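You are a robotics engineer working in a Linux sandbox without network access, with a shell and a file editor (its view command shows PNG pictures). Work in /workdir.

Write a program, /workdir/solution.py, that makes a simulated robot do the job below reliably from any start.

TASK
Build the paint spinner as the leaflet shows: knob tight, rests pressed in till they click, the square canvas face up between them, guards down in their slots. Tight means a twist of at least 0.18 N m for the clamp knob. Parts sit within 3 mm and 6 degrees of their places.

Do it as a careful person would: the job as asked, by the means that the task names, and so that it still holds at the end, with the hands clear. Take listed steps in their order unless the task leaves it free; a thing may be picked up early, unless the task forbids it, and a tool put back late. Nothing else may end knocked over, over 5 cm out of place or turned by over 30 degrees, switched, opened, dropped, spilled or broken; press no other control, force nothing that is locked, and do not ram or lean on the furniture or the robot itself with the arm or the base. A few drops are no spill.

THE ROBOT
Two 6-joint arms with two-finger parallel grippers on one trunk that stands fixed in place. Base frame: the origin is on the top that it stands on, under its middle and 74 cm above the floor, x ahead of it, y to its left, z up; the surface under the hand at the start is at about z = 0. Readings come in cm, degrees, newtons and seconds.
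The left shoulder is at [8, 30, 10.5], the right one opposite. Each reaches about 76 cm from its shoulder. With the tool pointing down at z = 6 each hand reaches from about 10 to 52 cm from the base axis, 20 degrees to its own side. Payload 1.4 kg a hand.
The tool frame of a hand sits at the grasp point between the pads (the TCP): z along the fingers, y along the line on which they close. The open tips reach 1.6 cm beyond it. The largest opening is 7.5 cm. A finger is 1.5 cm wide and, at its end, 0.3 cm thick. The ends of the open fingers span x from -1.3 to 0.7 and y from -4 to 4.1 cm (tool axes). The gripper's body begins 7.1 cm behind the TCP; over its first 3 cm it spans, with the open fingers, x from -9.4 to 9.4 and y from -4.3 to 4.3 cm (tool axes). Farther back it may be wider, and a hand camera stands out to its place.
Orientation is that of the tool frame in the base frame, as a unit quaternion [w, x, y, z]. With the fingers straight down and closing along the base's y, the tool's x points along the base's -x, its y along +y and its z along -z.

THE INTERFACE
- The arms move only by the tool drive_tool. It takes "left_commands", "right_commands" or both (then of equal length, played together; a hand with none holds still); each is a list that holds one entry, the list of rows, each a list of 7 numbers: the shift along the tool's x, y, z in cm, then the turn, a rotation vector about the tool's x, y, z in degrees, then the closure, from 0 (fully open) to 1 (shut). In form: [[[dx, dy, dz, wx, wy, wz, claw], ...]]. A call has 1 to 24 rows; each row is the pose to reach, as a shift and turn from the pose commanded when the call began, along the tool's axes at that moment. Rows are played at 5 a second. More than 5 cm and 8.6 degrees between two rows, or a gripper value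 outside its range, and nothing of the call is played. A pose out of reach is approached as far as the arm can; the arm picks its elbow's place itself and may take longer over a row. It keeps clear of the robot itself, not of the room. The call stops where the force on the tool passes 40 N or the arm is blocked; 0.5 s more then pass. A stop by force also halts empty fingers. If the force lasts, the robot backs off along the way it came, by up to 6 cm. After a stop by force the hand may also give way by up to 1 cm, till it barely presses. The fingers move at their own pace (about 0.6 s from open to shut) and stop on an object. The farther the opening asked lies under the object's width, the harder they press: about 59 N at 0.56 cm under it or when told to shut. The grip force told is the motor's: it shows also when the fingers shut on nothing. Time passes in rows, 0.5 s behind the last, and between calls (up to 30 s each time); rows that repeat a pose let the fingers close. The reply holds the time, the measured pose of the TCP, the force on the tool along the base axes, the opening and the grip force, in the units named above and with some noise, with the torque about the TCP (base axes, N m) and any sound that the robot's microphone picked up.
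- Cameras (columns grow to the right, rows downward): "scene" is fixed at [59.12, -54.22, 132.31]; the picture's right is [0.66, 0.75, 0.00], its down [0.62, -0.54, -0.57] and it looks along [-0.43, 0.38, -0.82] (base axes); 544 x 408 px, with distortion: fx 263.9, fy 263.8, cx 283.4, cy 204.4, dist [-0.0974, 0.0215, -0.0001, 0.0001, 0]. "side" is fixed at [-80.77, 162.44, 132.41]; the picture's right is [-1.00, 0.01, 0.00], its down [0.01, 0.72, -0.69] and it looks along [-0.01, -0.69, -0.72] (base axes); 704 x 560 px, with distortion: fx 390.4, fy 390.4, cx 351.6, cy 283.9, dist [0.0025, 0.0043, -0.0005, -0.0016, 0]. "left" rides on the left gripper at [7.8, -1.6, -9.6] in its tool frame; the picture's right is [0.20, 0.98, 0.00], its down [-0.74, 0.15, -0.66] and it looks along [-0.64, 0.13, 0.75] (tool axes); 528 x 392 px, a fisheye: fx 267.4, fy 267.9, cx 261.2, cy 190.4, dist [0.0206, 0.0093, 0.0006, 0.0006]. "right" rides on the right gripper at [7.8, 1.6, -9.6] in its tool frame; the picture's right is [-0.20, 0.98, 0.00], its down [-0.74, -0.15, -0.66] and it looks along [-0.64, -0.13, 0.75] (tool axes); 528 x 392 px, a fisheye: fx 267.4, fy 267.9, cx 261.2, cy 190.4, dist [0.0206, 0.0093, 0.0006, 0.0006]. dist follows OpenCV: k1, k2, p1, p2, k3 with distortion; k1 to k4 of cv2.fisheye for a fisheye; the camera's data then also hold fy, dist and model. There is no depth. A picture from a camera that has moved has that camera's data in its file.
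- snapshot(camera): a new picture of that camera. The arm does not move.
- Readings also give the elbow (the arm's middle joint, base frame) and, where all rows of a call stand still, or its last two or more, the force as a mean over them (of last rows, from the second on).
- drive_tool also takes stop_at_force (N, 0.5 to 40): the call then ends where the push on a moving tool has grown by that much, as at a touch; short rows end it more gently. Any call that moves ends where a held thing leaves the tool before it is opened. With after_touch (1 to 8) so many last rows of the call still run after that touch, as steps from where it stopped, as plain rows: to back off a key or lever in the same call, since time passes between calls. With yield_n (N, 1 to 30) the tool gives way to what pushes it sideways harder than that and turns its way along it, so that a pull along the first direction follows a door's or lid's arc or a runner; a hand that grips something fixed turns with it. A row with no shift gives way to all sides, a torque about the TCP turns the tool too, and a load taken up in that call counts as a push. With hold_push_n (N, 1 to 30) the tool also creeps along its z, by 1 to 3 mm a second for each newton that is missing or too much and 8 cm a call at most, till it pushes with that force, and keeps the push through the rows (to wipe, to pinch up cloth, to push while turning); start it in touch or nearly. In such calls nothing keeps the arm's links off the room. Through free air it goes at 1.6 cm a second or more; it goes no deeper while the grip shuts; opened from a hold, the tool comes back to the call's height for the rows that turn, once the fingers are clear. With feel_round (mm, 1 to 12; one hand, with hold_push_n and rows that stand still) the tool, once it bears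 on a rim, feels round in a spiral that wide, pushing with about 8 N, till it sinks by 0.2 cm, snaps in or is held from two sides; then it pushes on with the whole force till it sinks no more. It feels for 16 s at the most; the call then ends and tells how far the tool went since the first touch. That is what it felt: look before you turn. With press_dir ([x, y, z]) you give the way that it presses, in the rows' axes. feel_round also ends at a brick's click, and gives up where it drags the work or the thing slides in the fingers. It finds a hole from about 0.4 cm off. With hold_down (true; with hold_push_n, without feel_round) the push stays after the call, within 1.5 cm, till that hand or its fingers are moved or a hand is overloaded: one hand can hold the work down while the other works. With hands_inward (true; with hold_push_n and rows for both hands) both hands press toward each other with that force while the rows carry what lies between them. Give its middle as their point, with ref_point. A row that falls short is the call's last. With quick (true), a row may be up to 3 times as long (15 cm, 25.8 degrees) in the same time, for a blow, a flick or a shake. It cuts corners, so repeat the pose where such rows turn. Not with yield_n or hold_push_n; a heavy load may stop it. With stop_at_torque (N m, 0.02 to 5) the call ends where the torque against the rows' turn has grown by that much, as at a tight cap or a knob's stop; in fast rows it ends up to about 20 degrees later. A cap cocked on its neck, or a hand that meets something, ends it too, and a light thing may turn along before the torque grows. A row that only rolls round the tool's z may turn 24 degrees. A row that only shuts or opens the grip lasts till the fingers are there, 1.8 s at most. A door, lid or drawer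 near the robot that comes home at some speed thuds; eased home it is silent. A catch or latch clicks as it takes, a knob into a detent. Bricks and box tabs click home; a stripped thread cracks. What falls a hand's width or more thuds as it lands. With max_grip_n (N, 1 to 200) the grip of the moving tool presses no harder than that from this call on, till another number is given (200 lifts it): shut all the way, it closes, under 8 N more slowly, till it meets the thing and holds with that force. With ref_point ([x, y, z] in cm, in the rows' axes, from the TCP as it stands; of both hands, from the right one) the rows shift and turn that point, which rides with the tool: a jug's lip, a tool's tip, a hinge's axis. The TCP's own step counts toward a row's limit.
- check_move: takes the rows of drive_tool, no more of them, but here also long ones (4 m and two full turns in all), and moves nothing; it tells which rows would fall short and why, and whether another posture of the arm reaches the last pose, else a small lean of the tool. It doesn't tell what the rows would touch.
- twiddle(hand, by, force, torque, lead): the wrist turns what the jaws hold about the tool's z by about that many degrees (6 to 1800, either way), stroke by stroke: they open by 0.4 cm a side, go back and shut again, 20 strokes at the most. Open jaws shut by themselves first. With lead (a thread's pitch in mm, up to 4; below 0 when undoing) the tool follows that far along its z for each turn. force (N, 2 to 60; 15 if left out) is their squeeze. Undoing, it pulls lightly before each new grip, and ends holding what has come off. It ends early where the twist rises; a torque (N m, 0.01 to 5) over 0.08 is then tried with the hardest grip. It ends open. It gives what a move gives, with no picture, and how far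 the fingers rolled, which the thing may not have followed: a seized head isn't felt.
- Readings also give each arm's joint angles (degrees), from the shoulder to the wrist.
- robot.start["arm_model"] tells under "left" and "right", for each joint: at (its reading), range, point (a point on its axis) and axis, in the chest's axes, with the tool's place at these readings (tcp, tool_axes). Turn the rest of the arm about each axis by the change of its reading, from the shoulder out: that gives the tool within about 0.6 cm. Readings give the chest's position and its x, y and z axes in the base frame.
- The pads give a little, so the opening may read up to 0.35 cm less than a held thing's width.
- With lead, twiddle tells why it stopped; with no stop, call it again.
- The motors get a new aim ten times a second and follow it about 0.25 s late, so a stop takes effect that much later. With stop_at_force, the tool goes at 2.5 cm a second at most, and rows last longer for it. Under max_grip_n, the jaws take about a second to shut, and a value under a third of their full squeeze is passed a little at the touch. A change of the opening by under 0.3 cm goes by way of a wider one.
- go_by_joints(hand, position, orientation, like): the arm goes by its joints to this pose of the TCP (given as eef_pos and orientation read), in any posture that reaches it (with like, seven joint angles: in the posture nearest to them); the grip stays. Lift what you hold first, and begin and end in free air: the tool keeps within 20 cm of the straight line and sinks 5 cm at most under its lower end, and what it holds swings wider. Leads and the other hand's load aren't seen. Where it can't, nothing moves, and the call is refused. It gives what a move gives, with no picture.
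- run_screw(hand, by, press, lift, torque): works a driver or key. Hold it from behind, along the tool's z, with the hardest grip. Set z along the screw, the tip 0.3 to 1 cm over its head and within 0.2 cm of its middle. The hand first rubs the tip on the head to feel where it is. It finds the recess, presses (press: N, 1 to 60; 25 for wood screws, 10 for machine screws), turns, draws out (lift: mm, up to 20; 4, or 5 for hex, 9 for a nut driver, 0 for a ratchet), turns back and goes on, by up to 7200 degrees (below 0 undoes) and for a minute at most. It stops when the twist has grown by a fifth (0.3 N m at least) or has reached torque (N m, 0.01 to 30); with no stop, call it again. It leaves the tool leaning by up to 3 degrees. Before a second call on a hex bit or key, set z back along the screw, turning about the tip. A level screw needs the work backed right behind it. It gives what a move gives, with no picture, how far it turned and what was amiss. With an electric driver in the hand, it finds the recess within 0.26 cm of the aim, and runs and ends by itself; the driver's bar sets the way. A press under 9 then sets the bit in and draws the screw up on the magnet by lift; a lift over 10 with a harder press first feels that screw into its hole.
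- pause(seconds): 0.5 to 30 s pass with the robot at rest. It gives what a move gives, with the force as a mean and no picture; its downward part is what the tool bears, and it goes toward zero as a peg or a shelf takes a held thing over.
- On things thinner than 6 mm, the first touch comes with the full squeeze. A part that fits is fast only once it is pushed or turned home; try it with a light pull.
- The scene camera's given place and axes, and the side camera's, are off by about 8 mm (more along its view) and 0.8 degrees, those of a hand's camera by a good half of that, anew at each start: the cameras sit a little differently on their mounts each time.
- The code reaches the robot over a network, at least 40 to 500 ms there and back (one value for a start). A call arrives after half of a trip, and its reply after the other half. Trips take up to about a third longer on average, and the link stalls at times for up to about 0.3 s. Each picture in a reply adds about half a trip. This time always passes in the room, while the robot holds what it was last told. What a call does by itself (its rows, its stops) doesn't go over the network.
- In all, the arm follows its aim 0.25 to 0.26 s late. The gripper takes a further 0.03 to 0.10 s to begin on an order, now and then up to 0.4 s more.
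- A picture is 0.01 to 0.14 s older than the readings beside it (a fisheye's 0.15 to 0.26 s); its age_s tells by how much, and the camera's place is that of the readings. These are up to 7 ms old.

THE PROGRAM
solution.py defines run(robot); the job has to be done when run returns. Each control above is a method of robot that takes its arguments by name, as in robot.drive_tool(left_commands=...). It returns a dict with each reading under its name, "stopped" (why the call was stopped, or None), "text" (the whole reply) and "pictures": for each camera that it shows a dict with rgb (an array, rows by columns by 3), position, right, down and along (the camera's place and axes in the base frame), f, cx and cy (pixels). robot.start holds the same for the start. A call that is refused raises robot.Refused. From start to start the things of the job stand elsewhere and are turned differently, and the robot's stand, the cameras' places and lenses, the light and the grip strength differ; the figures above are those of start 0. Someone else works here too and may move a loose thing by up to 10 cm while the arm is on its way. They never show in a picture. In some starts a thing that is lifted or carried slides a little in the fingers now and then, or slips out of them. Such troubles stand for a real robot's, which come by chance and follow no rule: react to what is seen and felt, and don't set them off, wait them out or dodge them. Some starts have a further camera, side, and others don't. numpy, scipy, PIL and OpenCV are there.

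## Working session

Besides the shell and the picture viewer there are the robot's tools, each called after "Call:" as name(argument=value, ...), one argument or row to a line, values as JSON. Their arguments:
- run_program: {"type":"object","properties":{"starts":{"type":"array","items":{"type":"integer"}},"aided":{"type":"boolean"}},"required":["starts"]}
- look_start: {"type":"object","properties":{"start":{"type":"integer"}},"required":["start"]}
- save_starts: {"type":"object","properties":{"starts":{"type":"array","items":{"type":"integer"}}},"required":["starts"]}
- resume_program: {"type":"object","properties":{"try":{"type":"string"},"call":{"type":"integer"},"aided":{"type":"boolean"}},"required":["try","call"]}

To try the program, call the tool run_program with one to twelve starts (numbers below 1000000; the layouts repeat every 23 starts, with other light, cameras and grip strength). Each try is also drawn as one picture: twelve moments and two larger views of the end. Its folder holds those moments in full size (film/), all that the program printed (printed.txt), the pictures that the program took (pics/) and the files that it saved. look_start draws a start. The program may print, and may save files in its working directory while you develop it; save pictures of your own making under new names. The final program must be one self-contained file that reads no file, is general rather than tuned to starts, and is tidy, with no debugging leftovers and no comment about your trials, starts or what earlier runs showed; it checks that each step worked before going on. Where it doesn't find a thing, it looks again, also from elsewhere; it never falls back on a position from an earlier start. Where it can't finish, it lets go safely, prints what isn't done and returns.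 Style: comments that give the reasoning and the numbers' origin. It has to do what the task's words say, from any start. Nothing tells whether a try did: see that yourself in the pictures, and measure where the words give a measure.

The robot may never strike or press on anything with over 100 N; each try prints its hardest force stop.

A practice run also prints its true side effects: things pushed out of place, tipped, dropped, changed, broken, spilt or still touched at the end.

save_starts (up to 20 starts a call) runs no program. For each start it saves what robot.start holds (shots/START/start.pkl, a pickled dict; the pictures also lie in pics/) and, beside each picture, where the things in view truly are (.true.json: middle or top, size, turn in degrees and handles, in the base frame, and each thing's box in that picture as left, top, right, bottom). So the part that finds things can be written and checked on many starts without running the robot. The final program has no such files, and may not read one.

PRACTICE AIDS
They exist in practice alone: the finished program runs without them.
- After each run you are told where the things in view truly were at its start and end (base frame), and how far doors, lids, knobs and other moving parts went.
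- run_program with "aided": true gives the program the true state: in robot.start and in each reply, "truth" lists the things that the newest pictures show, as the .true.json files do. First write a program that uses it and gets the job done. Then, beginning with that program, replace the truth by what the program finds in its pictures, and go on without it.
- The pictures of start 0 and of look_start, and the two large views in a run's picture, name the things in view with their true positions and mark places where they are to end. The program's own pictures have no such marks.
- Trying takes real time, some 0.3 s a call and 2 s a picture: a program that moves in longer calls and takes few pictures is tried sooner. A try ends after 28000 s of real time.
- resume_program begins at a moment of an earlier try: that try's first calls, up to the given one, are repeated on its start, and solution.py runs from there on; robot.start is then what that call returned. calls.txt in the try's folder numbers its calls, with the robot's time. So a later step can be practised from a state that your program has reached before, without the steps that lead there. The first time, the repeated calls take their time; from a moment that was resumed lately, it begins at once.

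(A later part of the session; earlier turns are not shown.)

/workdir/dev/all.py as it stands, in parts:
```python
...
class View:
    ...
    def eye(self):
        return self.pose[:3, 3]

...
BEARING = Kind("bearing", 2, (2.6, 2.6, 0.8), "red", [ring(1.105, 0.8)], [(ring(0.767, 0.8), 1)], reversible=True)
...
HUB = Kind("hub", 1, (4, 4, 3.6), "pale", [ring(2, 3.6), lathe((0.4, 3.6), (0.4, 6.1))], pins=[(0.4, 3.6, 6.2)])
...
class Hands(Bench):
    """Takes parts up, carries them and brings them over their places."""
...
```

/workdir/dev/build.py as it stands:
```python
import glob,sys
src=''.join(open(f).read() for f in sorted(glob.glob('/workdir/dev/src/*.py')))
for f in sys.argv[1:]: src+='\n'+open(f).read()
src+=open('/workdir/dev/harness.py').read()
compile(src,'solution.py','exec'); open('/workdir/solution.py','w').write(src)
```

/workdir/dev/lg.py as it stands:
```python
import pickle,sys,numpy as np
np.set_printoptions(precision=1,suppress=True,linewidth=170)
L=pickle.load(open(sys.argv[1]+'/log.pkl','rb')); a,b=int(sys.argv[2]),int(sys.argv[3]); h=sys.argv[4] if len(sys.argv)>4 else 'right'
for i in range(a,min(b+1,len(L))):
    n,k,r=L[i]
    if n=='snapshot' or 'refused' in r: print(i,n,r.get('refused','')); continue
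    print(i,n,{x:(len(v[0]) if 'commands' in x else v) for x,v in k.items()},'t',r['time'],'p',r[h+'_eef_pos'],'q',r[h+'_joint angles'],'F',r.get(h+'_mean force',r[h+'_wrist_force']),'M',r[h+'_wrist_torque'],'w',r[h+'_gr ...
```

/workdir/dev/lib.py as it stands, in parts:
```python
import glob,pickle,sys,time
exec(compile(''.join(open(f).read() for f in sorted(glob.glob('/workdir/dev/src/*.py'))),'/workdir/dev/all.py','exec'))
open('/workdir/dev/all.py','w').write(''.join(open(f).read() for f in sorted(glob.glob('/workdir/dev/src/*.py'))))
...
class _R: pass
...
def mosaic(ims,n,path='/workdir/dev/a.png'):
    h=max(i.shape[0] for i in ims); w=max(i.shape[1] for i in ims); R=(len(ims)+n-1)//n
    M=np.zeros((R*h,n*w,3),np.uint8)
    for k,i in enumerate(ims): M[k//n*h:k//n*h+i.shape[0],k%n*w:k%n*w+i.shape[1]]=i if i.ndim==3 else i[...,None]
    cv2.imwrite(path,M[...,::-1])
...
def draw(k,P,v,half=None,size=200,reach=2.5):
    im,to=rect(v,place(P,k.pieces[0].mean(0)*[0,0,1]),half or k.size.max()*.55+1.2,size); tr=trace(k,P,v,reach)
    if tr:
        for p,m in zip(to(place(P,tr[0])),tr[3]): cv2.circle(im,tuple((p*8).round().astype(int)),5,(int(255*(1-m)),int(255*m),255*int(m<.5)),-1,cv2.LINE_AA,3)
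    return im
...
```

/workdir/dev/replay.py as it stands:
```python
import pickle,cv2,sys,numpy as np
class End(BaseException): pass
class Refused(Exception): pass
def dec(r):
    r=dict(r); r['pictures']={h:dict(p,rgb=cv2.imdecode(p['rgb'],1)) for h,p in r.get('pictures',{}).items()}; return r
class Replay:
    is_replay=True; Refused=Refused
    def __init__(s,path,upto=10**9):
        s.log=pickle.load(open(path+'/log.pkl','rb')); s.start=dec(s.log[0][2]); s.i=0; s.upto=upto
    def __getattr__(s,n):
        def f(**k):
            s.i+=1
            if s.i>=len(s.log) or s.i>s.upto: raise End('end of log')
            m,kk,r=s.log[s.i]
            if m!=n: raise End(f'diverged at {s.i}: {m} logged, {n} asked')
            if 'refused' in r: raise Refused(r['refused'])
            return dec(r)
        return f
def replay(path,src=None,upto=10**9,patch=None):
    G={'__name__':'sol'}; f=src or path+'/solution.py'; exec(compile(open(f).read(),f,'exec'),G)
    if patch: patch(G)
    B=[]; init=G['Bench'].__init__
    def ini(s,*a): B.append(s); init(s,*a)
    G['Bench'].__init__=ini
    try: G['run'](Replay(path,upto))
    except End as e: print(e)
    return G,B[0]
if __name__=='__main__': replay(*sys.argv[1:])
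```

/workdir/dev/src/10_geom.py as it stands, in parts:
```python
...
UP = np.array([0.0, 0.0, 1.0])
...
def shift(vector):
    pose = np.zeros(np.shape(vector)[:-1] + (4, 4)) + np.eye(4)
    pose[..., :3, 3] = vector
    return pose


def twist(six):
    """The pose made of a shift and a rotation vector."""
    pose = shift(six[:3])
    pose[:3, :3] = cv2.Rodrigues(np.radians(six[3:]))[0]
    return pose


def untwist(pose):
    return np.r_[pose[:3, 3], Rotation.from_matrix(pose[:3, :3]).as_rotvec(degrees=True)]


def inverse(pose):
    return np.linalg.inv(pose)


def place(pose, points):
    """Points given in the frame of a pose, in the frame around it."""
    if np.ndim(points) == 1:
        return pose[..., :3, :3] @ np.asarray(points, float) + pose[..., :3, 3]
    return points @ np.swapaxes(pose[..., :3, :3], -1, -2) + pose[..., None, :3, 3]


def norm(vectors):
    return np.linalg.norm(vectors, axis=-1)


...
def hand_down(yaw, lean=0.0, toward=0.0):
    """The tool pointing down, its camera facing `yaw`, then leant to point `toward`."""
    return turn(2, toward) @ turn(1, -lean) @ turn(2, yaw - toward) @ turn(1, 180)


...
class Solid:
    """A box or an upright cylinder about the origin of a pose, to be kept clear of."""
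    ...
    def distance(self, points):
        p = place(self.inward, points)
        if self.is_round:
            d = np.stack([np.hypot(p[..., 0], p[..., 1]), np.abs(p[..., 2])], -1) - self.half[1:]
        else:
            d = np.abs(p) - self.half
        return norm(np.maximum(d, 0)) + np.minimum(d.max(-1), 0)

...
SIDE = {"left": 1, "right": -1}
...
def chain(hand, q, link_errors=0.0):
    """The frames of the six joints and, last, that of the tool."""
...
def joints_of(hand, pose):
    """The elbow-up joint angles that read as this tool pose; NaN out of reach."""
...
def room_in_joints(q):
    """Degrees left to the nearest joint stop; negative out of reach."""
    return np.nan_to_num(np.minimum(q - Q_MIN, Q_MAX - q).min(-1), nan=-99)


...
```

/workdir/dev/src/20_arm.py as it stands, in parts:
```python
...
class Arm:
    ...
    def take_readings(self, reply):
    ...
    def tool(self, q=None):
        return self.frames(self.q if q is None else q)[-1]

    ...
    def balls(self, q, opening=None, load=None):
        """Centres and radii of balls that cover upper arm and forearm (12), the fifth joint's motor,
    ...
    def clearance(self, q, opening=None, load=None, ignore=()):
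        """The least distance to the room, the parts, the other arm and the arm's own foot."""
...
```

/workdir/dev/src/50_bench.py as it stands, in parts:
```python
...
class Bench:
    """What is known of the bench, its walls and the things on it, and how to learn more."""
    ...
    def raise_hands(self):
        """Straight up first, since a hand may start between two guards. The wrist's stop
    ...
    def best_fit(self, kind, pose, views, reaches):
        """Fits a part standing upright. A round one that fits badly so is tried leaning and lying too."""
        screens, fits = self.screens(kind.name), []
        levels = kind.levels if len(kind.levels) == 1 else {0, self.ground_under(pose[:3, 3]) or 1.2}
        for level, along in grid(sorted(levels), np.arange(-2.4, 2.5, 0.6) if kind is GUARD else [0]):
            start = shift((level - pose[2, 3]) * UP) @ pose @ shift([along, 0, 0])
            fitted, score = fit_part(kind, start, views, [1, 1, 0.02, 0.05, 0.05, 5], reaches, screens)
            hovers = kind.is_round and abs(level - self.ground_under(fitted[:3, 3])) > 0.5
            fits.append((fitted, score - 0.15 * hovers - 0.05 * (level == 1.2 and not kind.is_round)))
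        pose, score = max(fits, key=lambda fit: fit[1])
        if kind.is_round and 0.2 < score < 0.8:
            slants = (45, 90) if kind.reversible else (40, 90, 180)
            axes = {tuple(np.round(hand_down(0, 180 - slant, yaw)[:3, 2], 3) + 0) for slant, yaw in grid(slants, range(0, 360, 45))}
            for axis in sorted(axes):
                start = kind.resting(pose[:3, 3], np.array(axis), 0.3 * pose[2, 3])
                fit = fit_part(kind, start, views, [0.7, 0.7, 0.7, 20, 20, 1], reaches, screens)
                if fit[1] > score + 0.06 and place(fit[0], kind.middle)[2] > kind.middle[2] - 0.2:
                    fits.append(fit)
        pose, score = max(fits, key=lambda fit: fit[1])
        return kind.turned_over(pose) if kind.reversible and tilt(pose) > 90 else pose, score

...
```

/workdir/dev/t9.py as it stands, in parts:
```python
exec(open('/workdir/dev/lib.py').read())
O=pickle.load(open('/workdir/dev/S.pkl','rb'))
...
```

```bash
cd /workdir && cat > dev/moves.py <<'E'
# which things moved in which call (aided runs)
import pickle,sys,numpy as np
L=pickle.load(open(sys.argv[1]+'/log.pkl','rb')); name=sys.argv[2]; last=None
for i,(n,k,r) in enumerate(L):
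    c=[t for t in r.get('truth',[]) if name in t['name']]
    if c:
        p=np.r_[c[0]['centre'],c[0]['yaw']/10,c[0]['tilt']/10]
        if last is None or np.abs(p-last).max()>.25: print(lasti if last is not None else '','->',i,r['time'],p,[x for x in k],r.get('right_eef_pos'),r.get('left_eef_pos')); last=p
        lasti=i
E
for s in 0 7 5; do python3 dev/moves.py runs/011_start$s base | head -6; done; grep anchor runs/011_start10/notes.txt | sed -n '13,18p'; cat > dev/rp.py <<'E'
# replay with hooks: FITS = every fit_part call (call no, kind, start, views, result), VIEWS by call no
import sys; sys.path.insert(0,'/workdir/dev')
exec(open('/workdir/dev/lib.py').read())
from replay import replay,End
import io
def rp(run,upto=None,quiet=True):
    path='/workdir/runs/'+run; FITS=[]; VIEWS={}
    upto=upto or len(pickle.load(open(path+'/log.pkl','rb')))-2
    def patch(G):
        if quiet: G['_NOTES']=io.StringIO()
        fp=G['fit_part']; lk=G['Arm'].look
        def f(kind,pose,views,*a):
            r=fp(kind,pose,views,*a); FITS.append((G['REC'].n,kind,pose,views,a,r)); return r
        def l(s):
            v=lk(s); VIEWS[G['REC'].n]=v; v.truth=G['REC'].last_truth; v.n=G['REC'].n; return v
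        G['fit_part']=f; G['Arm'].look=l
    G,b=replay(path,patch=patch,upto=upto)
    return G,b,FITS,VIEWS
E
cat > /tmp/a.py <<'E'
exec(open('/workdir/dev/rp.py').read())
G,b,F,V=rp('011_start10',199)
ims=[]
for n in (177,184):
    f=[f for f in F if f[0]==n][-1]
    for v in f[3]: ims.append(draw(BEARING,f[5][0],v,3,300)); print(v.eye,v.doubt)
for n in (196,198):
    f=max([f for f in F if f[0]==n],key=lambda f:f[5][1]); ims.append(draw(HUB,f[5][0],f[3][0],4.5,300))
ims+=[cv2.resize(V[n].rgb,(300,223)) for n in (177,198)]
mosaic(ims,4)
E
python3 /tmp/a.py
```

```text
 -> 0 0.0 [ 38.9 -19.    3.8  -8.4   0. ] [] [15.71, -53.68, 13.11] [39.96, 29.67, 13.5]
74 -> 75 217.4 [ 36.1 -19.4   3.8  -8.4   0. ] ['right_commands'] [19.89, -32.11, 6.96] [16.22, 9.19, 20.48]
 -> 0 0.0 [ 39.6 -20.1   3.8  -8.7   0. ] [] [15.73, -53.7, 13.11] [39.94, 29.65, 11.65]
170 -> 171 437.6 [ 39.4 -20.1   5.1  -8.8   0.5] ['right_commands'] [21.72, -8.15, 4.59] [24.77, 38.6, 28.1]
171 -> 172 441.3 [ 42.8 -25.1   3.8  -9.    0. ] ['right_commands'] [35.6, -17.84, 11.0] [24.78, 38.6, 28.1]
 -> 0 0.0 [38.4  0.1  3.8 -9.   0. ] [] [39.97, -29.71, 13.06] [39.98, 29.71, 13.68]
240 -> 241 549.9 [40.4  0.9  3.8 -8.7  0. ] ['right_commands'] [37.84, 0.96, 9.86] [24.71, 38.83, 28.1]
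[176 381s] anchor right 13 [ 0.03 -0.04  0.02]
[177 381s] anchor left 10 [-0.07 -0.15 -0.15]
[183 390s] anchor right 13 [ 0.05 -0.07  0.07]
[184 390s] anchor left 10 [-0.08 -0.12 -0.14]
[193 406s] anchor right 15 [ 0.06 -0.09  0.08]
[194 406s] anchor left 9 [-0.07 -0.13 -0.14]
end of log
[32.04 -4.93 15.78] 0.04
[27.18 23.9  18.09] 0.04
[31.76 -5.2  16.29] 0.04
[27.2  23.92 18.12] 0.04
```

View /workdir/dev/a.png

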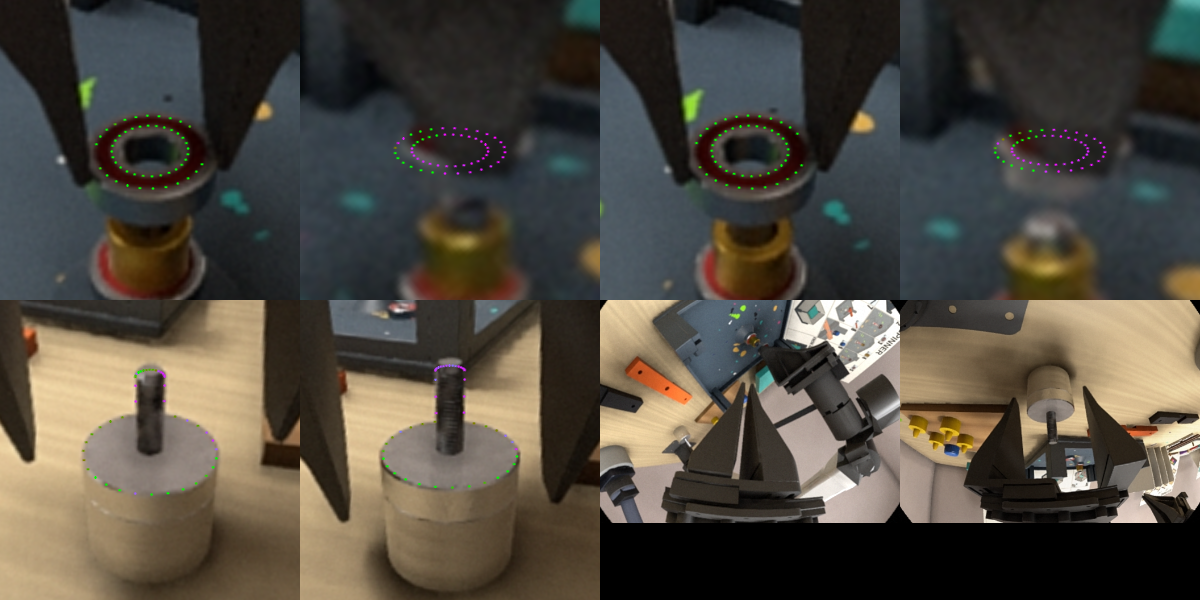

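```bash
cd /workdir && python3 dev/lg.py runs/011_start7 164 173 | cut -c1-220;  python3 dev/lg.py runs/011_start0 72 77 | cut -c1-220; awk '/^\[16[0-9] |^\[17[0-3] /' runs/011_start7/notes.txt | cut -c1-200; grep -h "text:" runs/011_*/notes.txt | cut -c1-200 | head -20; python3 - <<'E'
import pickle
L=pickle.load(open('/workdir/runs/011_start7/log.pkl','rb'))
for i in range(158,174): print(i,[(t['centre'],t['tilt']) for t in L[i][2].get('truth',[]) if 'base' in t['name']],end=' ')
E
```

```text
164 snapshot 
165 drive_tool {'left_commands': 20} t 425.4 p [39.5, -20.2, 9.05] q [15.6, 22.4, 0.0, 84.8, 68.0, 87.6, -3.5] F [2.7, 1.2, 0.2] M [0.01, -0.05, 0.0] w 3.17 0.1 
166 drive_tool {'right_commands': 15} t 430.2 p [21.26, -7.83, 4.58] q [49.4, 4.6, 0.0, 117.4, 56.3, 93.8, 62.6] F [0.02, -0.21, 1.04] M [-0.03, 0.05, 0.06] w 4.79 0.0 
167 snapshot 
168 drive_tool {'right_commands': 10} t 433.1 p [21.77, -8.15, 1.78] q [48.1, 7.1, 0.0, 121.6, 49.5, 93.4, 61.0] F [-1.61, -2.25, 4.31] M [0.14, -0.06, -0.03] w 4.75 0.1 
169 snapshot 
170 drive_tool {'right_commands': 2, 'max_grip_n': 40} t 435.5 p [21.86, -7.97, 1.77] q [48.0, 7.2, 0.0, 121.5, 49.1, 93.1, 60.9] F [-0.08, 1.96, 5.76] M [-0.74, -0.09, 0.11] w 2.67 32.3 
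171 drive_tool {'right_commands': 7} t 437.6 p [21.72, -8.15, 4.59] q [48.0, 4.9, 0.0, 117.2, 56.0, 92.9, 59.8] F [1.9, -3.7, -9.4] M [0.45, 0.8, 0.25] w 2.61 28.7 
172 drive_tool {'right_commands': 17} t 441.3 p [35.6, -17.84, 11.0] q [20.3, 14.7, 0.0, 90.8, 68.7, 87.6, 5.8] F [3.2, 0.8, 1.4] M [-0.06, -0.06, 0.02] w 0.0 41.2 stopped in row 15 (right hand): the held thing left the 
173 drive_tool {'right_commands': 4} t 442.7 p [35.39, -17.92, 12.99] q [20.1, 14.7, 0.0, 86.2, 73.8, 87.5, 6.6] F [-1.3, -1.2, -2.1] M [-0.03, -0.06, 0.03] w 0.0 41.9 
72 snapshot 
73 drive_tool {'left_commands': 14} t 189.3 p [21.05, -44.28, 28.23] q [-43.3, -24.7, 0.0, 89.2, 80.4, 90.3, 0.3] F [0.47, -0.52, 0.42] M [-0.02, -0.07, 0.0] w 0.61 0.0 
74 snapshot 
75 drive_tool {'right_commands': 20} t 217.4 p [19.89, -32.11, 6.96] q [-2.2, -28.8, 0.0, 137.5, 69.1, 81.2, -71.1] F [1.1, 0.7, 0.4] M [-0.03, 0.06, -0.01] w 0.61 0.0 
76 drive_tool {'right_commands': 2} t 218.6 p [19.9, -32.06, 6.93] q [-2.2, -28.9, 0.0, 137.6, 69.0, 81.0, -71.4] F [1.26, -0.45, 0.9] M [-0.06, 0.01, -0.05] w 0.61 0.0 
77 snapshot 
[160 416s] eased [ 0.04 -0.05  3.35] t0.2 y15.2 F [-3. -1. -1.] M -0.01 w 1.68
[163 420s] anchor right 14 [-0.03  0.04 -0.06]
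[164 420s] anchor left 9 [ 0.08 -0.32 -0.08]
[164 420s] set 0.52 [-0.05  0.05  3.45] t1.0 y14.9  | spa [-0.1  0. ] [3.3, 4.7] y-129 t0
[164 420s] == bearing 124 right 0.15 [ 0.1   0.   -0.99] 4.8
[167 430s] sight bearing 0.83 [ 0.21 -0.21 -0.  ]
[169 433s] sight bearing 0.73 [ 0.12 -0.08  0.  ]
[170 436s] gripped 2.67 [ 0.19 -0.   -0.14 -0.    0.25 -0.  ]
[172 441s] stopped: stopped in row 15 (right hand): the held thing left the tool; the commanded pose is now the measured one
[172 441s] LOST stopped in row 15 (right hand): the held thing left the tool
[312 719s] text: right hand out of reach, approached as far as the arm can: row 8 (row 8: the arm would meet the robot's body; short by 0.4 cm and 0.0 degrees)
[313 720s] text: right hand out of reach, approached as far as the arm can: row 2 (row 2: the arm would meet the robot's body; short by 0.4 cm and 1.0 degrees)
[226 539s] text: right hand out of reach, approached as far as the arm can: row 7 (row 7: the arm would meet the robot's body; short by 0.7 cm and 2.0 degrees)
[228 540s] text: right hand out of reach, approached as far as the arm can: row 1 (row 1: the arm would meet the robot's body; short by 0.4 cm and 1.0 degrees)
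158 [([39.6, -20.1, 3.8], 0)] 159 [([39.6, -20.1, 3.8], 0)] 160 [([39.6, -20.1, 3.8], 0)] 161 [([39.6, -20.1, 3.8], 0)] 162 [([39.6, -20.1, 3.8], 0)] 163 [([39.6, -20.1, 3.8], 0)] 164 [([39.6, -20.1, 3.8], 0)] 165 [([39.6, -20.1, 3.8], 0)] 166 [([39.6, -20.1, 3.8], 0)] 167 [([39.6, -20.1, 3.8], 0)] 168 [([39.6, -20.1, 3.8], 0)] 169 [([39.6, -20.1, 3.8], 0)] 170 [([39.6, -20.1, 3.8], 0)] 171 [([39.4, -20.1, 5.1], 5)] 172 [([42.8, -25.1, 3.8], 0)] 173 [([42.8, -25.1, 3.8], 0)] 
```

```bash
cd /workdir
cat > dev/x/e7.py <<'E'
def run(robot):
    b=Hands(robot); b.raise_hands(); seed=int(abs(robot.start['right_eef_pos'][1]*1000+robot.start['right_eef_pos'][2]*100)); rng=np.random.default_rng(seed); out=[]
    ALL=['bench','unseen','leaf','side']
    for arm,mode,n in ((b.right,'own',260),(b.left,'own',60),(b.right,'mast',60),(b.left,'mast',30),(b.right,'other',60)):
        N=30000
        if mode=='own': P=arm.foot+rng.uniform([-5,-22,1.2],[24,22,9],(N,3))
        if mode=='mast': P=rng.uniform([0,-15,1.2],[18,15,14],(N,3))
        if mode=='other': P=rng.uniform([5,10,1.2],[35,35,35],(N,3))
        q=joints_of(arm.hand,shift(P)@hand_down(rng.uniform(-180,180,N),rng.uniform(0,50,N),rng.uniform(-180,180,N))); q=q[room_in_joints(q)>3][:5000]
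        g=np.concatenate([arm.clearance(x,ignore=ALL) for x in np.array_split(q,10)]); q=q[(g>-3)&(g<3)][:n]
        for x in q:
            path=arm.command+(x-arm.command)*(1-np.linspace(.9,0,24)**1.7)[:,None]
            rows=[[*untwist(p).tolist(),0.] for p in inverse(chain(arm.hand,arm.command)[-1])@chain(arm.hand,path)[-1]]
            try: t=robot._r.check_move(**{arm.hand+'_commands':[rows]})['text']
            except robot.Refused as e: t='REF '+str(e)
            out.append((arm.hand,mode,path,arm.other.q,t))
    _pk.dump(out,open('checks.pkl','wb'))
E
python3 dev/build.py dev/x/e7.py
```

```text
(no output)
```

Call:
run_program(
  starts=[0,10],
)

```text
start 0: the program ran to its end; ended at 158 s after 474 calls; force stops 0; side effects: none; picture: runs/012_start0/film.png
truly, at the start (base frame, cm): spinner base middle [38.9, -19.0, 3.8], turned -84.0 degrees; ball bearing middle [13.5, -26.5, 0.4], turned 88.0 degrees; brass spacer middle [45.6, -53.3, 0.7], turned -131.0 degrees; spinner hub middle [20.3, -24.6, 3.1], turned 92.0 degrees; black spinner arm middle [18.3, 7.7, 0.6], turned -43.0 degrees; orange spinner arm middle [13.3, -46.8, 0.6], turned -100.0 degrees; square canvas middle [41.7, -43.0, 4.2], turned -90.0 degrees; splash guard middle [43.0, 12.8, 7.5], turned -26.0 degrees; splash guard middle [41.3, 9.2, 7.5], turned -26.0 degrees; splash guard middle [39.5, 5.6, 7.5], turned -26.0 degrees; splash guard middle [37.8, 2.0, 7.5], turned -26.0 degrees; clamp knob middle [31.3, -51.9, 2.2], turned -152.0 degrees; canvas rest middle [21.1, -45.7, 2.2], turned 86.0 degrees; canvas rest middle [26.9, -46.2, 2.2], turned 86.0 degrees; canvas rest middle [20.6, -51.5, 2.2], turned 86.0 degrees; canvas rest middle [26.4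, -51.9, 2.2], turned 86.0 degrees
truly, at the end (base frame, cm): spinner base middle [38.9, -19.0, 3.8], turned -84.0 degrees; brass spacer middle [45.6, -53.3, 0.7], turned -131.0 degrees; spinner hub middle [20.3, -24.6, 3.1], turned 92.0 degrees; black spinner arm middle [18.3, 7.7, 0.6], turned -43.0 degrees; orange spinner arm middle [13.3, -46.8, 0.6], turned -100.0 degrees; square canvas middle [41.7, -43.0, 4.2], turned -90.0 degrees; splash guard middle [43.0, 12.8, 7.5], turned -26.0 degrees; splash guard middle [41.3, 9.2, 7.5], turned -26.0 degrees; splash guard middle [39.5, 5.6, 7.5], turned -26.0 degrees; splash guard middle [37.8, 2.0, 7.5], turned -26.0 degrees; clamp knob middle [31.3, -51.9, 2.2], turned -152.0 degrees; canvas rest middle [21.1, -45.7, 2.2], turned 86.0 degrees; canvas rest middle [26.9, -46.2, 2.2], turned 86.0 degrees; canvas rest middle [20.6, -51.5, 2.2], turned 86.0 degrees; canvas rest middle [26.4, -51.9, 2.2], turned 86.0 degrees; short frame rail middle [29.8, 32.5, 0.6], turned 0.0 degrees

start 10: the program ran to its end; ended at 39 s after 474 calls; force stops 0; side effects: none; picture: runs/012_start10/film.png
truly, at the start (base frame, cm): spinner base middle [39.5, 1.0, 3.8], turned -90.0 degrees; ball bearing middle [20.1, -10.8, 0.4], turned -48.0 degrees; ball bearing middle [52.6, -31.6, 0.4], turned -8.0 degrees; brass spacer middle [21.0, 11.8, 0.7], turned -9.0 degrees; spinner hub middle [13.6, -16.4, 3.1], turned -81.0 degrees; black spinner arm middle [15.1, 12.2, 0.6], turned -82.0 degrees; orange spinner arm middle [21.9, 2.4, 0.6], turned -86.0 degrees; square canvas middle [47.1, -21.3, 4.2], turned -89.0 degrees; splash guard middle [42.0, 34.1, 7.5], turned 3.0 degrees; splash guard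 middle [42.2, 30.1, 7.5], turned 3.0 degrees; splash guard middle [42.4, 26.1, 7.5], turned 3.0 degrees; splash guard middle [42.6, 22.1, 7.5], turned 3.0 degrees; clamp knob middle [36.1, -30.5, 2.2], turned 102.0 degrees; canvas rest middle [23.0, -27.3, 2.2], turned 102.0 degrees; canvas rest middle [28.6, -26.1, 2.2], turned 102.0 degrees; canvas rest middle [24.1, -33.0, 2.2], turned 102.0 degrees
truly, at the end (base frame, cm): spinner base middle [39.5, 1.0, 3.8], turned -90.0 degrees; ball bearing middle [20.1, -10.8, 0.4], turned -48.0 degrees; ball bearing middle [52.6, -31.6, 0.4], turned -8.0 degrees; brass spacer middle [21.0, 11.8, 0.7], turned -9.0 degrees; spinner hub middle [13.6, -16.4, 3.1], turned -81.0 degrees; black spinner arm middle [15.1, 12.2, 0.6], turned -82.0 degrees; orange spinner arm middle [21.9, 2.4, 0.6], turned -86.0 degrees; square canvas middle [47.1, -21.3, 4.2], turned -89.0 degrees; splash guard middle [42.0, 34.1, 7.5], turned 3.0 degrees; splash guard middle [42.2, 30.1, 7.5], turned 3.0 degrees; splash guard middle [42.4, 26.1, 7.5], turned 3.0 degrees; splash guard middle [42.6, 22.1, 7.5], turned 3.0 degrees; clamp knob middle [36.1, -30.5, 2.2], turned 102.0 degrees; canvas rest middle [23.0, -27.3, 2.2], turned 102.0 degrees; canvas rest middle [28.6, -26.1, 2.2], turned 102.0 degrees; canvas rest middle [24.1, -33.0, 2.2], turned 102.0 degrees
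```

```bash
cd /workdir && cat > /tmp/a.py <<'E'
exec(open('/workdir/dev/lib.py').read())
import re,collections
C=sum([pickle.load(open('/workdir/runs/012_start%d/checks.pkl'%s,'rb')) for s in (0,10)],[])
K=collections.Counter((m,re.sub(r'[-\d.]+','N',re.sub(r'(, \d+)+','',t))[:330]) for h,m,p,o,t in C)
for k,v in K.most_common(9): print(v,k)
print([t for h,m,p,o,t in C if 'short' in t][0])
E
python3 /tmp/a.py
```

```text
347 ('own', 'every row is in reach')
145 ('mast', 'every row is in reach')
103 ('own', "right hand would fall short: row N (row N: the arm would meet the robot's body; short by N cm and N degrees; no clear posture reaches the last pose from here)")
75 ('other', 'every row is in reach')
56 ('own', "right hand would fall short: row N (row N: the arm would meet the robot's body; short by N cm and N degrees; no clear posture reaches the last pose from here; it does with the tool turned by [N, N] degrees about the base axes)")
51 ('own', "right hand would fall short: row N (row N: the arm would meet the robot's body; short by N cm and N degrees; no clear posture reaches the last pose from here; it does with the tool turned by [N] degrees about the base axes)")
22 ('own', "left hand would fall short: row N (row N: the arm would meet the robot's body; short by N cm and N degrees; no clear posture reaches the last pose from here)")
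19 ('own', "right hand would fall short: row N (row N: the arm would meet the robot's body; short by N cm and N degrees; no clear posture reaches the last pose from here; it does with the tool turned by [N, N, N] degrees about the base axes)")
17 ('own', "left hand would fall short: row N (row N: the arm would meet the robot's body; short by N cm and N degrees; no clear posture reaches the last pose from here; it does with the tool turned by [N] degrees about the base axes)")
right hand would fall short: row 23, 24 (row 23: joint 6 at its end (1 is at the shoulder); short by 0.3 cm and 121.0 degrees; another posture of the arm reaches the last pose)
```

```bash
cd /workdir && cat > dev/t10.py <<'E'
exec(open('/workdir/dev/lib.py').read())
import re,collections
C=sum([pickle.load(open('/workdir/runs/012_start%d/checks.pkl'%s,'rb')) for s in (0,10)],[])
r=_R(); r.start=pickle.load(open('/workdir/shots/3/start.pkl','rb')); b=Bench(r); ALL=['bench','unseen','leaf','side']
D=[]
for h,m,p,o,t in C:
    a=b.left if h=='left' else b.right; a.other.q=o
    x=re.search(r'\(row (\d+): ([^;]*);',t); first=int(x.group(1))-1 if x else 24; why_=x.group(2)[:30] if x else 'ok'
    D.append((a,m,p,o,first,why_))
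def parts(a,q,opening=7.5):
    c,rad=a.balls(q,opening); hand=c[11:]; rr=rad[11:]
    g={'foot':Solid(shift(a.foot+4*UP),[3.8,3.8,4],True).distance(hand)-rr,'shoulder':Solid(shift(a.foot+11*UP),[6,6,4.5],True).distance(hand)-rr,
       'upper':np.min([norm(hand-c[i])-rad[i]-.5 for i in range(4)],0)-rr,'mast':b.solids['camera mast'].distance(hand)-rr}
    return {k:(v.min(),place(inverse(a.tool(q)),hand[v.argmin()]),hand[v.argmin()]-a.foot) for k,v in g.items()}
if __name__=='__main__':
  print(collections.Counter((m,w) for a,m,p,o,f,w in D))
  for mode in ('own','mast','other'):
    ok=[];bad=[]
    for a,m,p,o,f,w in D:
        if m!=mode: continue
        a.other.q=o; g=a.clearance(p,7.5,ignore=ALL)
        if f: ok.append(g[:f].min())
        if 'meet' in w or 'other' in w: bad.append(g[f])
    e=np.arange(-3,4.1,.5); print(mode,e); print(' ok ',np.histogram(ok,e)[0]); print(' bad',np.histogram(bad,e)[0],max(bad,default=0))
  for a,m,p,o,f,w in D:
    if m=='own' and 'meet' in w and a.clearance(p[f],7.5,ignore=ALL+['other arm'])>1.2:
        P=parts(a,p[f]); print(a.hand,p[f].round(),{k:round(float(v[0]),1) for k,v in P.items()},P['foot'][1:],(a.tool(p[f])[:3,3]-a.foot).round(1))
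E
python3 dev/t10.py | head -50 | sed 's/array//g'
```

```text
Counter({('own', 'ok'): 347, ('own', "the arm would meet the robot's"): 286, ('mast', 'ok'): 145, ('other', 'ok'): 75, ('other', 'the arm would meet the other a'): 17, ('mast', "the arm would meet the robot's"): 16, ('other', "the arm would meet the robot's"): 12, ('mast', 'joint 6 at its end (1 is at th'): 10, ('other', 'joint 4 at its end (1 is at th'): 8, ('mast', 'joint 4 at its end (1 is at th'): 7, ('other', "the arm can't take that pose f"): 7, ('own', 'joint 6 at its end (1 is at th'): 6, ('own', 'joint 4 at its end (1 is at th'): 1, ('mast', 'the arm would meet the other a'): 1, ('mast', 'joint 4, 6 at its end (1 is at'): 1, ('other', 'joint 6 at its end (1 is at th'): 1})
own [-3.  -2.5 -2.  -1.5 -1.  -0.5  0.   0.5  1.   1.5  2.   2.5  3.   3.5  4. ]
 ok  [ 6 13 24 43 50 56 53 78 78 80 64 58  4  8]
 bad [ 7  7 25 17 39 41 40 37 24 13  8  8  2  6] 5.492212252798278
mast [-3.  -2.5 -2.  -1.5 -1.  -0.5  0.   0.5  1.   1.5  2.   2.5  3.   3.5  4. ]
 ok  [13 21 14 13 11 12 13 13 18 13  5 14  1  2]
 bad [1 1 5 0 4 2 0 0 1 0 0 1 0 0] 2.9711129844926267
other [-3.  -2.5 -2.  -1.5 -1.  -0.5  0.   0.5  1.   1.5  2.   2.5  3.   3.5  4. ]
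 ok  [ 4  6  9  8  8  8 12  9 12  9 12 10  0  4]
 bad [0 3 3 2 4 5 4 3 2 2 0 1 0 0] 2.6792934353795186
right [-54. -23. 138.  70.  14.  67.] {'foot': 4.4, 'shoulder': 1.6, 'upper': 3.6, 'mast': 29.7} (([-0.08, -4.41, -2.4 ]), ([ 4.1 , -7.81,  8.7 ])) [  7.2 -10.2   5.6]
right [ 26.  -2. 137.  68. -16.  46.] {'foot': 4.8, 'shoulder': 2.6, 'upper': 4.5, 'mast': 8.6} (([-0.62, -4.95, -4.9 ]), ([7.38, 6.43, 8.66])) [ 6.4 11.6  4.1]
right [ -70.  -18.  134.   75.  -15. -101.] {'foot': 5.9, 'shoulder': 2.8, 'upper': 4.2, 'mast': 32.0} (([-2.33,  4.41, -2.4 ]), ([ 4.29, -9.26,  9.28])) [  5.  -13.4   5.7]
right [ 66.  -7. 133.  69. -13. -54.] {'foot': 6.3, 'shoulder': 4.0, 'upper': 4.6, 'mast': 4.1} (([0.4 , 3.93, 1.42]), ([ 1.85, 10.11,  4.29])) [ 5.3 12.4  4.3]
right [ 73.  23. 123.  74.  -0. -25.] {'foot': 6.4, 'shoulder': 5.0, 'upper': 2.7, 'mast': 1.8} (([0.4 , 3.93, 1.42]), ([ 1.27, 10.28,  1.95])) [ 5.2 11.6  1.7]
right [-88.  -4. 131.  68.   4.  51.] {'foot': 7.0, 'shoulder': 5.2, 'upper': 6.3, 'mast': 35.3} (([ 0.4 , -3.93,  1.42]), ([  0.47, -10.99,   3.73])) [  2.8 -14.4   4.1]
right [-87. -28. 137.  70.  -7. -58.] {'foot': 4.9, 'shoulder': 1.6, 'upper': 3.8, 'mast': 29.8} (([-0.08,  4.41, -2.4 ]), ([ 0.88, -9.11,  9.61])) [ -1. -13.   7.]
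right [ 55. -42. 149.  59. -23. -97.] {'foot': 4.5, 'shoulder': 2.0, 'upper': 5.6, 'mast': 7.1} (([-2.07,  5.01, -6.2 ]), ([4.05, 8.38, 9.76])) [ 6.9 14.4  4.9]
right [-26.   7. 136.  71.   9. -45.] {'foot': 2.6, 'shoulder': 1.3, 'upper': 3.7, 'mast': 28.7} (([0.4 , 3.93, 1.42]), ([ 3.5 , -5.56,  3.41])) [ 5.7 -9.1  3.1]
right [ 60.  12. 130.  79.  17.  31.] {'foot': 4.6, 'shoulder': 2.5, 'upper': 1.5, 'mast': 8.3} (([0.4 , 3.93, 1.42]), ([4.07, 7.5 , 2.  ])) [6.8 6.3 4.9]
right [-53. -12. 132.  75.  -2. -79.] {'foot': 5.9, 'shoulder': 3.4, 'upper': 4.5, 'mast': 32.2} (([-0.57,  3.93,  1.42]), ([ 3.91, -9.02,  5.63])) [  5.2 -13.    5.9]
right [-77. -12. 133.  72.  -1. -37.] {'foot': 4.8, 'shoulder': 1.3, 'upper': 1.9, 'mast': 30.2} (([0.4 , 3.93, 1.42]), ([ 2.49, -8.46,  5.57])) [  0.3 -12.    6.3]
right [-75.   5. 134.  69. -21.   8.] {'foot': 4.6, 'shoulder': 1.8, 'upper': 1.2, 'mast': 29.7} (([ 0.4 , -3.93,  1.42]), ([ 5.27, -6.81,  2.38])) [ 8.8 -8.1  4.3]
right [ 67.   4. 139.  67.  13. -40.] {'foot': 2.9, 'shoulder': 1.3, 'upper': 3.1, 'mast': 5.6} (([0.4 , 3.93, 1.42]), ([5.97, 3.46, 2.43])) [9.5 5.7 2.7]
right [-89. -36. 144.  64.   2.  80.] {'foot': 4.6, 'shoulder': 1.6, 'upper': 4.8, 'mast': 31.5} (([-0.62, -4.95, -4.9 ]), ([ 2.58, -8.81, 10.08])) [  4.  -14.2   5.9]
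right [-101.  -22.  145.   65.  -16.  101.] {'foot': 3.9, 'shoulder': 1.3, 'upper': 4.3, 'mast': 31.8} (([-6.23, -5.01, -6.2 ]), ([ 0.34, -8.56, 10.03])) [  5.9 -15.2   4.7]
right [-47.  13. 127.  77.  17. -17.] {'foot': 5.1, 'shoulder': 3.3, 'upper': 1.4, 'mast': 32.8} (([0.4 , 3.93, 1.42]), ([ 3.67, -8.28,  4.37])) [  3.2 -12.3   5.4]
right [ 64.   3. 138.  60. -20.  17.] {'foot': 6.3, 'shoulder': 3.0, 'upper': 2.9, 'mast': 2.2} (([ 0.4 , -3.93,  1.42]), ([ 0.45, 10.31,  0.05])) [-1.2 13.7  2. ]
right [ 68. -32. 152.  56.  32. -82.] {'foot': 4.2, 'shoulder': 2.0, 'upper': 5.0, 'mast': 5.6} (([-6.23,  5.01, -6.2 ]), ([6.34, 6.77, 7.88])) [16.4  7.2  6.5]
right [-97. -22. 141.  59. -11.  25.] {'foot': 6.3, 'shoulder': 1.8, 'upper': 3.2, 'mast': 30.2} (([-0.62, -4.95, -4.9 ]), ([ -1.98, -11.14,   8.65])) [  3.3 -13.4   4.7]
right [ 74. -27. 135.  65.  -0. -82.] {'foot': 8.4, 'shoulder': 4.9, 'upper': 6.9, 'mast': 2.8} (([-2.13,  4.95, -4.9 ]), ([ 4.82, 11.4 , 12.28])) [ 8.9 15.6  7.9]
right [-76. -23. 143.  63.  -4.  53.] {'foot': 3.8, 'shoulder': 1.4, 'upper': 4.4, 'mast': 31.2} (([-0.62, -4.95, -4.9 ]), ([ 2.96, -8.14,  9.05])) [  7.4 -10.5   4.2]
right [-59. -26. 145.  59.   1.  33.] {'foot': 5.0, 'shoulder': 1.5, 'upper': 3.5, 'mast': 25.2} (([-0.62, -4.95, -4.9 ]), ([ 3.05, -9.49,  8.42])) [ 8.1 -9.2  3.5]
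right [-99. -22. 141.  60.  -6.  38.] {'foot': 6.0, 'shoulder': 3.6, 'upper': 5.6, 'mast': 32.6} (([-0.62, -4.95, -4.9 ]), ([ -1.98, -10.74,   9.13])) [  2.4 -14.1   4.8]
right [ 73.  -5. 133.  68.   1.  29.] {'foot': 5.7, 'shoulder': 3.1, 'upper': 3.4, 'mast': 3.0} (([ 0.4 , -3.93,  1.42]), ([4.25, 8.72, 3.75])) [ 1.8 12.1  4.4]
right [-69. -42. 160.  24.   4. -33.] {'foot': 4.2, 'shoulder': 2.0, 'upper': 5.0, 'mast': 28.3} (([ 7.9,  1.6, -9.7]), ([ -2.31, -10.06,   6.14])) [  4.  -20.5   3. ]
left [-111.  -41.  155.   40.  -23.   61.] {'foot': 7.0, 'shoulder': 3.1, 'upper': 5.9, 'mast': 1.3} (([-0.68, -5.01, -6.2 ]), ([  0.56, -12.06,   8.17])) [  3.4 -19.2   5.9]
left [ 55. -22. 138.  68. -12.  37.] {'foot': 5.0, 'shoulder': 1.4, 'upper': 2.5, 'mast': 30.7} (([-0.34, -4.67, -3.6 ]), ([4.12, 8.57, 9.73])) [ 1.7 13.1  6.9]
left [-29.  -6. 135.  74.  12. -55.] {'foot': 4.7, 'shoulder': 2.2, 'upper': 3.4, 'mast': 7.2} (([-0.57,  3.93,  1.42]), ([ 4.24, -7.56,  5.03])) [  6.  -11.3   5.7]
left [ 80.  -9. 132.  74.  -2.  81.] {'foot': 6.6, 'shoulder': 4.0, 'upper': 5.0, 'mast': 34.5} (([-2.33, -4.41, -2.4 ]), ([ 0.1 , 10.97,  8.98])) [-2.3 14.6  5.6]
left [ 94. -42. 146.  58.  -6. -62.] {'foot': 4.7, 'shoulder': 1.8, 'upper': 5.4, 'mast': 29.5} (([-0.62,  4.95, -4.9 ]), ([-1.04,  9.45,  9.59])) [ 0.8 15.1  5.9]
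left [118. -11. 133.  75.   8. -24.] {'foot': 3.6, 'shoulder': 1.6, 'upper': 3.0, 'mast': 31.3} (([0.4 , 3.93, 1.42]), ([-2.84,  7.05,  5.72])) [-1.2 10.7  6.9]
left [108.  -9. 140.  65.  23. -48.] {'foot': 5.2, 'shoulder': 2.9, 'upper': 4.9, 'mast': 33.3} (([-0.62,  4.95, -4.9 ]), ([ 1.22, 10.  ,  9.01])) [ 5.7 13.8  5.2]
left [-44. -21. 138.  69.  20.  68.] {'foot': 5.1, 'shoulder': 2.3, 'upper': 4.2, 'mast': 9.6} (([-0.34, -4.67, -3.6 ]), ([ 4.75, -8.33,  9.67])) [  7.9 -10.4   5.1]
right [-22.  13. 132.  76.   9.  26.] {'foot': 3.5, 'shoulder': 2.1, 'upper': 1.3, 'mast': 23.0} (([ 0.4 , -3.93,  1.42]), ([ 4.  , -6.32,  4.59])) [ 7.3 -3.8  3.9]
right [-80. -40. 144.  62.  -2.  38.] {'foot': 4.4, 'shoulder': 1.3, 'upper': 4.4, 'mast': 27.4} (([-0.62, -4.95, -4.9 ]), ([ 0.5 , -8.84, 10.34])) [  5.5 -11.6   6.3]
right [-30. -50. 162.  22.   3. -27.] {'foot': 3.7, 'shoulder': 1.5, 'upper': 4.2, 'mast': 24.0} (([ 7.9,  1.6, -9.7]), ([ 5.18, -8.27,  5.73])) [ 16.7 -13.2   4.4]
right [-79. -32. 153.  55. -24. 102.] {'foot': 3.4, 'shoulder': 1.2, 'upper': 4.6, 'mast': 30.6} (([-6.23, -5.01, -6.2 ]), ([ 4.97, -6.86,  7.68])) [ 13.2 -11.8   4.4]
right [ -9.  12. 137.  69.  21. -35.] {'foot': 4.1, 'shoulder': 1.9, 'upper': 3.3, 'mast': 27.4} (([-0.08,  4.41, -2.4 ]), ([ 6.78, -5.26,  5.58])) [ 7.4 -9.7  3.3]
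right [ 74.   2. 131.  76.   9. -97.] {'foot': 6.8, 'shoulder': 4.2, 'upper': 4.6, 'mast': 3.0} (([-4.27,  4.67, -3.6 ]), ([5.85, 9.79, 9.18])) [10.7 11.5  4. ]
```

```bash
cd /workdir && cat > /tmp/a.py <<'E'
__name__='x'
exec(open('/workdir/dev/t10.py').read())
from scipy.optimize import minimize
X=[];Y=[];Q=[]
for a,m,p,o,f,w in D:
    if m=='other': continue
    for i,y in ((f-1,0),(f-3,0),(f,1)):
        if i<0 or (y and "robot's" not in w): continue
        c,rad=a.balls(p[i],7.5); X.append((c-a.foot)*[1,-SIDE[a.hand],1]); Y.append(y); Q.append((a,p[i]))
X=np.array(X);Y=np.array(Y); H=X[:,11:]; R=rad[11:]; n=len(R); grp=np.zeros(n,int); grp[:3]=3; grp[-17:-5]=1; grp[-5:-2]=2; grp[-2:]=3
up=np.min([norm(H-X[:,i,None])-rad[i] for i in range(4)],0)
def gaps(v):
    r=R+np.r_[0,v[9:12]][grp]
    return np.array([(Solid(shift([v[3],0,0]),v[:3]).distance(H)-r).min(1)-v[12],(Solid(shift([0,0,8]),[v[4],v[4],v[5]],True).distance(H)-r).min(1),(up-r).min(1)-v[6],
      (Solid(shift([v[7],30,30]),[v[8],v[8],30],True).distance(X)-rad).min(1),(Solid(shift([v[7],30,0]),[v[13],v[13],v[14]],True).distance(X)-rad).min(1)])
def loss(v):
    g=gaps(v).min(0); return np.minimum(np.logaddexp(0,np.where(Y,g,-g)/.3),6).sum()
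v=np.array([3.6,10,3,0,5.5,6,.5,-8,3.5,0,0,0,1,5,5.])
for _ in range(2): v=minimize(loss,v,method='Powell',options=dict(maxfev=900,xtol=.05)).x
G=gaps(v); g=G.min(0); print(v,loss(v)); e=np.arange(-3,4.1,.5); print(e); print(np.histogram(g[Y==0],e)[0]); print(np.histogram(g[Y==1],e)[0]); print(np.bincount(G.argmin(0)[Y==1]))
for i in np.argsort(-g*Y)[:8]: a,q=Q[i]; print(a.hand,q.round(),G[:,i].round(1),(a.tool(q)[:3,3]-a.foot).round(1))
E
timeout 550 python3 /tmp/a.py
```

```text
[ 2.47  9.58  4.53  0.05  6.19  5.26 -0.19 -6.68 -1.47 -0.35 -0.77 -8.47  1.16  5.1   6.83] 576.002189537968
[-3.  -2.5 -2.  -1.5 -1.  -0.5  0.   0.5  1.   1.5  2.   2.5  3.   3.5  4. ]
[  0   1   1   2   8  74 182 218 207 156 166 117 110  73]
[  0   2   1   9  37 112  76  40   9   5   1   3   2   3]
[123 145  19   5  10]
left [-80.  51.  53.  80.  10. -43.] [28.4 32.7 19.2  8.5  7.5] [  1.6 -43.4   4. ]
left [-117.  -36.  136.   55.  -25.   58.] [8.9 6.9 9.9 6.9 8.5] [  1.1 -21.1  13.5]
right [ 74. -27. 135.  65.  -0. -82.] [ 3.9  4.7  7.6 12.2 10.8] [ 8.9 15.6  7.9]
right [-98. -26. 140.  58.  -3.  89.] [ 3.7  5.3  8.6 17.9 22.7] [  2.7 -19.    6.3]
right [ 74.   2. 131.  76.   9. -97.] [ 3.6  4.   5.3 11.9  8. ] [10.7 11.5  4. ]
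right [  84.  -27.  144.   60.   18. -102.] [3.4 3.1 6.8 9.1 8.1] [10.9 15.7  6.6]
right [109. -16. 136.  63.  32. -77.] [5.3 6.4 8.7 3.1 4.3] [ 6.2 20.   9.7]
right [103. -34. 149.  40.   7. -55.] [2.9 6.1 9.6 6.2 3.9] [ 1.4 20.   4.8]
```

```bash
cd /workdir
cat > /tmp/a.py <<'E'
exec(open('/workdir/dev/lib.py').read())
r=_R(); r.start=pickle.load(open('/workdir/shots/3/start.pkl','rb')); b=Bench(r); a=b.right
def gaps(q,w):
    c,rad=a.balls(q,w); X=c-a.foot; H=X[11:]; r=rad[11:]
    return np.array([(Solid(np.eye(4),[2.5,9.6,4.5]).distance(H)-r).min()-1.2,(Solid(shift([0,0,8]),[6.2,6.2,5.3],True).distance(H)-r).min(),(np.min([norm(H-X[i])-rad[i] for i in range(4)],0)-r).min()+.2])
for run,n in (('011_start0',83),('011_start5',312),('011_start7',226)):
    L=pickle.load(open('runs/%s/log.pkl'%run,'rb')); prev=[x for x in L[:n] if x[0]=='drive_tool'][-1]; a.take_readings(prev[2]); T=chain('right',a.q)[-1]
    print(run,a.width)
    for row in np.array(L[n][1]['right_commands'][0])[-9:-2]:
        q=joints_of('right',T@twist(row[:6])); print(q.round(),gaps(q,7.5*(1-row[6])),gaps(q,7.5))
    a.take_readings(L[n][2]); print('end',a.q.round(),gaps(a.q,a.width),gaps(a.q,7.5),a.tool()[:3,3])
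E
python3 /tmp/a.py
```

```text
011_start0 0.61
[ -4. -29. 136.  68.   8.  39.] [7.71 3.   5.05] [6.46 2.96 5.05]
[ -3. -26. 137.  69.   6.  37.] [6.32 2.34 4.26] [5.14 2.25 4.26]
[ -3. -24. 139.  69.   3.  34.] [4.92 1.77 3.52] [3.81 1.52 3.52]
[ -2. -22. 141.  70.   0.  31.] [3.48 1.   2.83] [2.47 0.07 2.83]
[ -1. -21. 142.  70.  -2.  29.] [2.51 0.08 2.41] [ 1.56 -0.9   2.41]
[ -1. -20. 143.  70.  -2.  28.] [ 2.05 -0.34  2.23] [ 1.12 -1.21  2.23]
[ -1. -20. 143.  70.  -2.  28.] [ 2.05 -0.34  2.23] [ 1.12 -1.21  2.23]
end [ -3. -24. 140.  70.   3.  34.] [4.53 1.69 3.43] [3.4  1.13 3.43] [ 16.08 -28.92   5.71]
011_start5 4.83
[ 79.  29.  93.  20.  -7. -15.] [24.55 29.39 18.13] [24.55 29.39 18.13]
[ 80.  30.  91.  20.  -6. -15.] [25.06 29.91 18.24] [25.06 29.91 18.24]
[ 80.  32.  90.  20.  -6. -15.] [25.57 30.44 18.34] [25.57 30.44 18.34]
[ 80.  33.  89.  20.  -6. -15.] [26.08 30.96 18.45] [26.08 30.96 18.45]
[ 80.  34.  88.  20.  -6. -15.] [26.42 31.3  18.53] [26.42 31.3  18.53]
[ 80.  34.  87.  20.  -6. -14.] [26.57 31.46 18.56] [26.57 31.46 18.56]
[ 80.  34.  87.  20.  -6. -14.] [26.57 31.46 18.56] [26.57 31.46 18.56]
end [ 80.  34.  88.  21.  -7. -15.] [26.3  31.18 18.54] [26.3  31.18 18.54] [14.11 21.22  2.43]
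011_start7 6.2
[-63. -30. 130.  65.   6.  33.] [4.95 4.51 5.97] [4.66 4.51 5.97]
[-66. -30. 133.  67.   4.  36.] [2.76 4.   5.62] [2.46 4.   5.62]
[-69. -30. 136.  68.   2.  38.] [0.88 2.97 5.38] [0.62 2.67 5.38]
[-70. -30. 138.  68.   1.  39.] [-0.09  2.07  5.1 ] [-0.31  1.76  4.94]
[-68. -29. 139.  66.   2.  36.] [-0.15  2.5   4.66] [-0.68  2.42  4.66]
[-67. -29. 139.  65.   2.  35.] [-0.1   2.25  4.5 ] [-0.72  2.25  4.5 ]
[-67. -29. 139.  65.   2.  35.] [-0.1   2.25  4.5 ] [-0.72  2.25  4.5 ]
end [-71. -31. 137.  69.   4.  38.] [0.21 2.35 4.78] [0.2  2.08 4.78] [ 11.52 -41.03   7.52]
```

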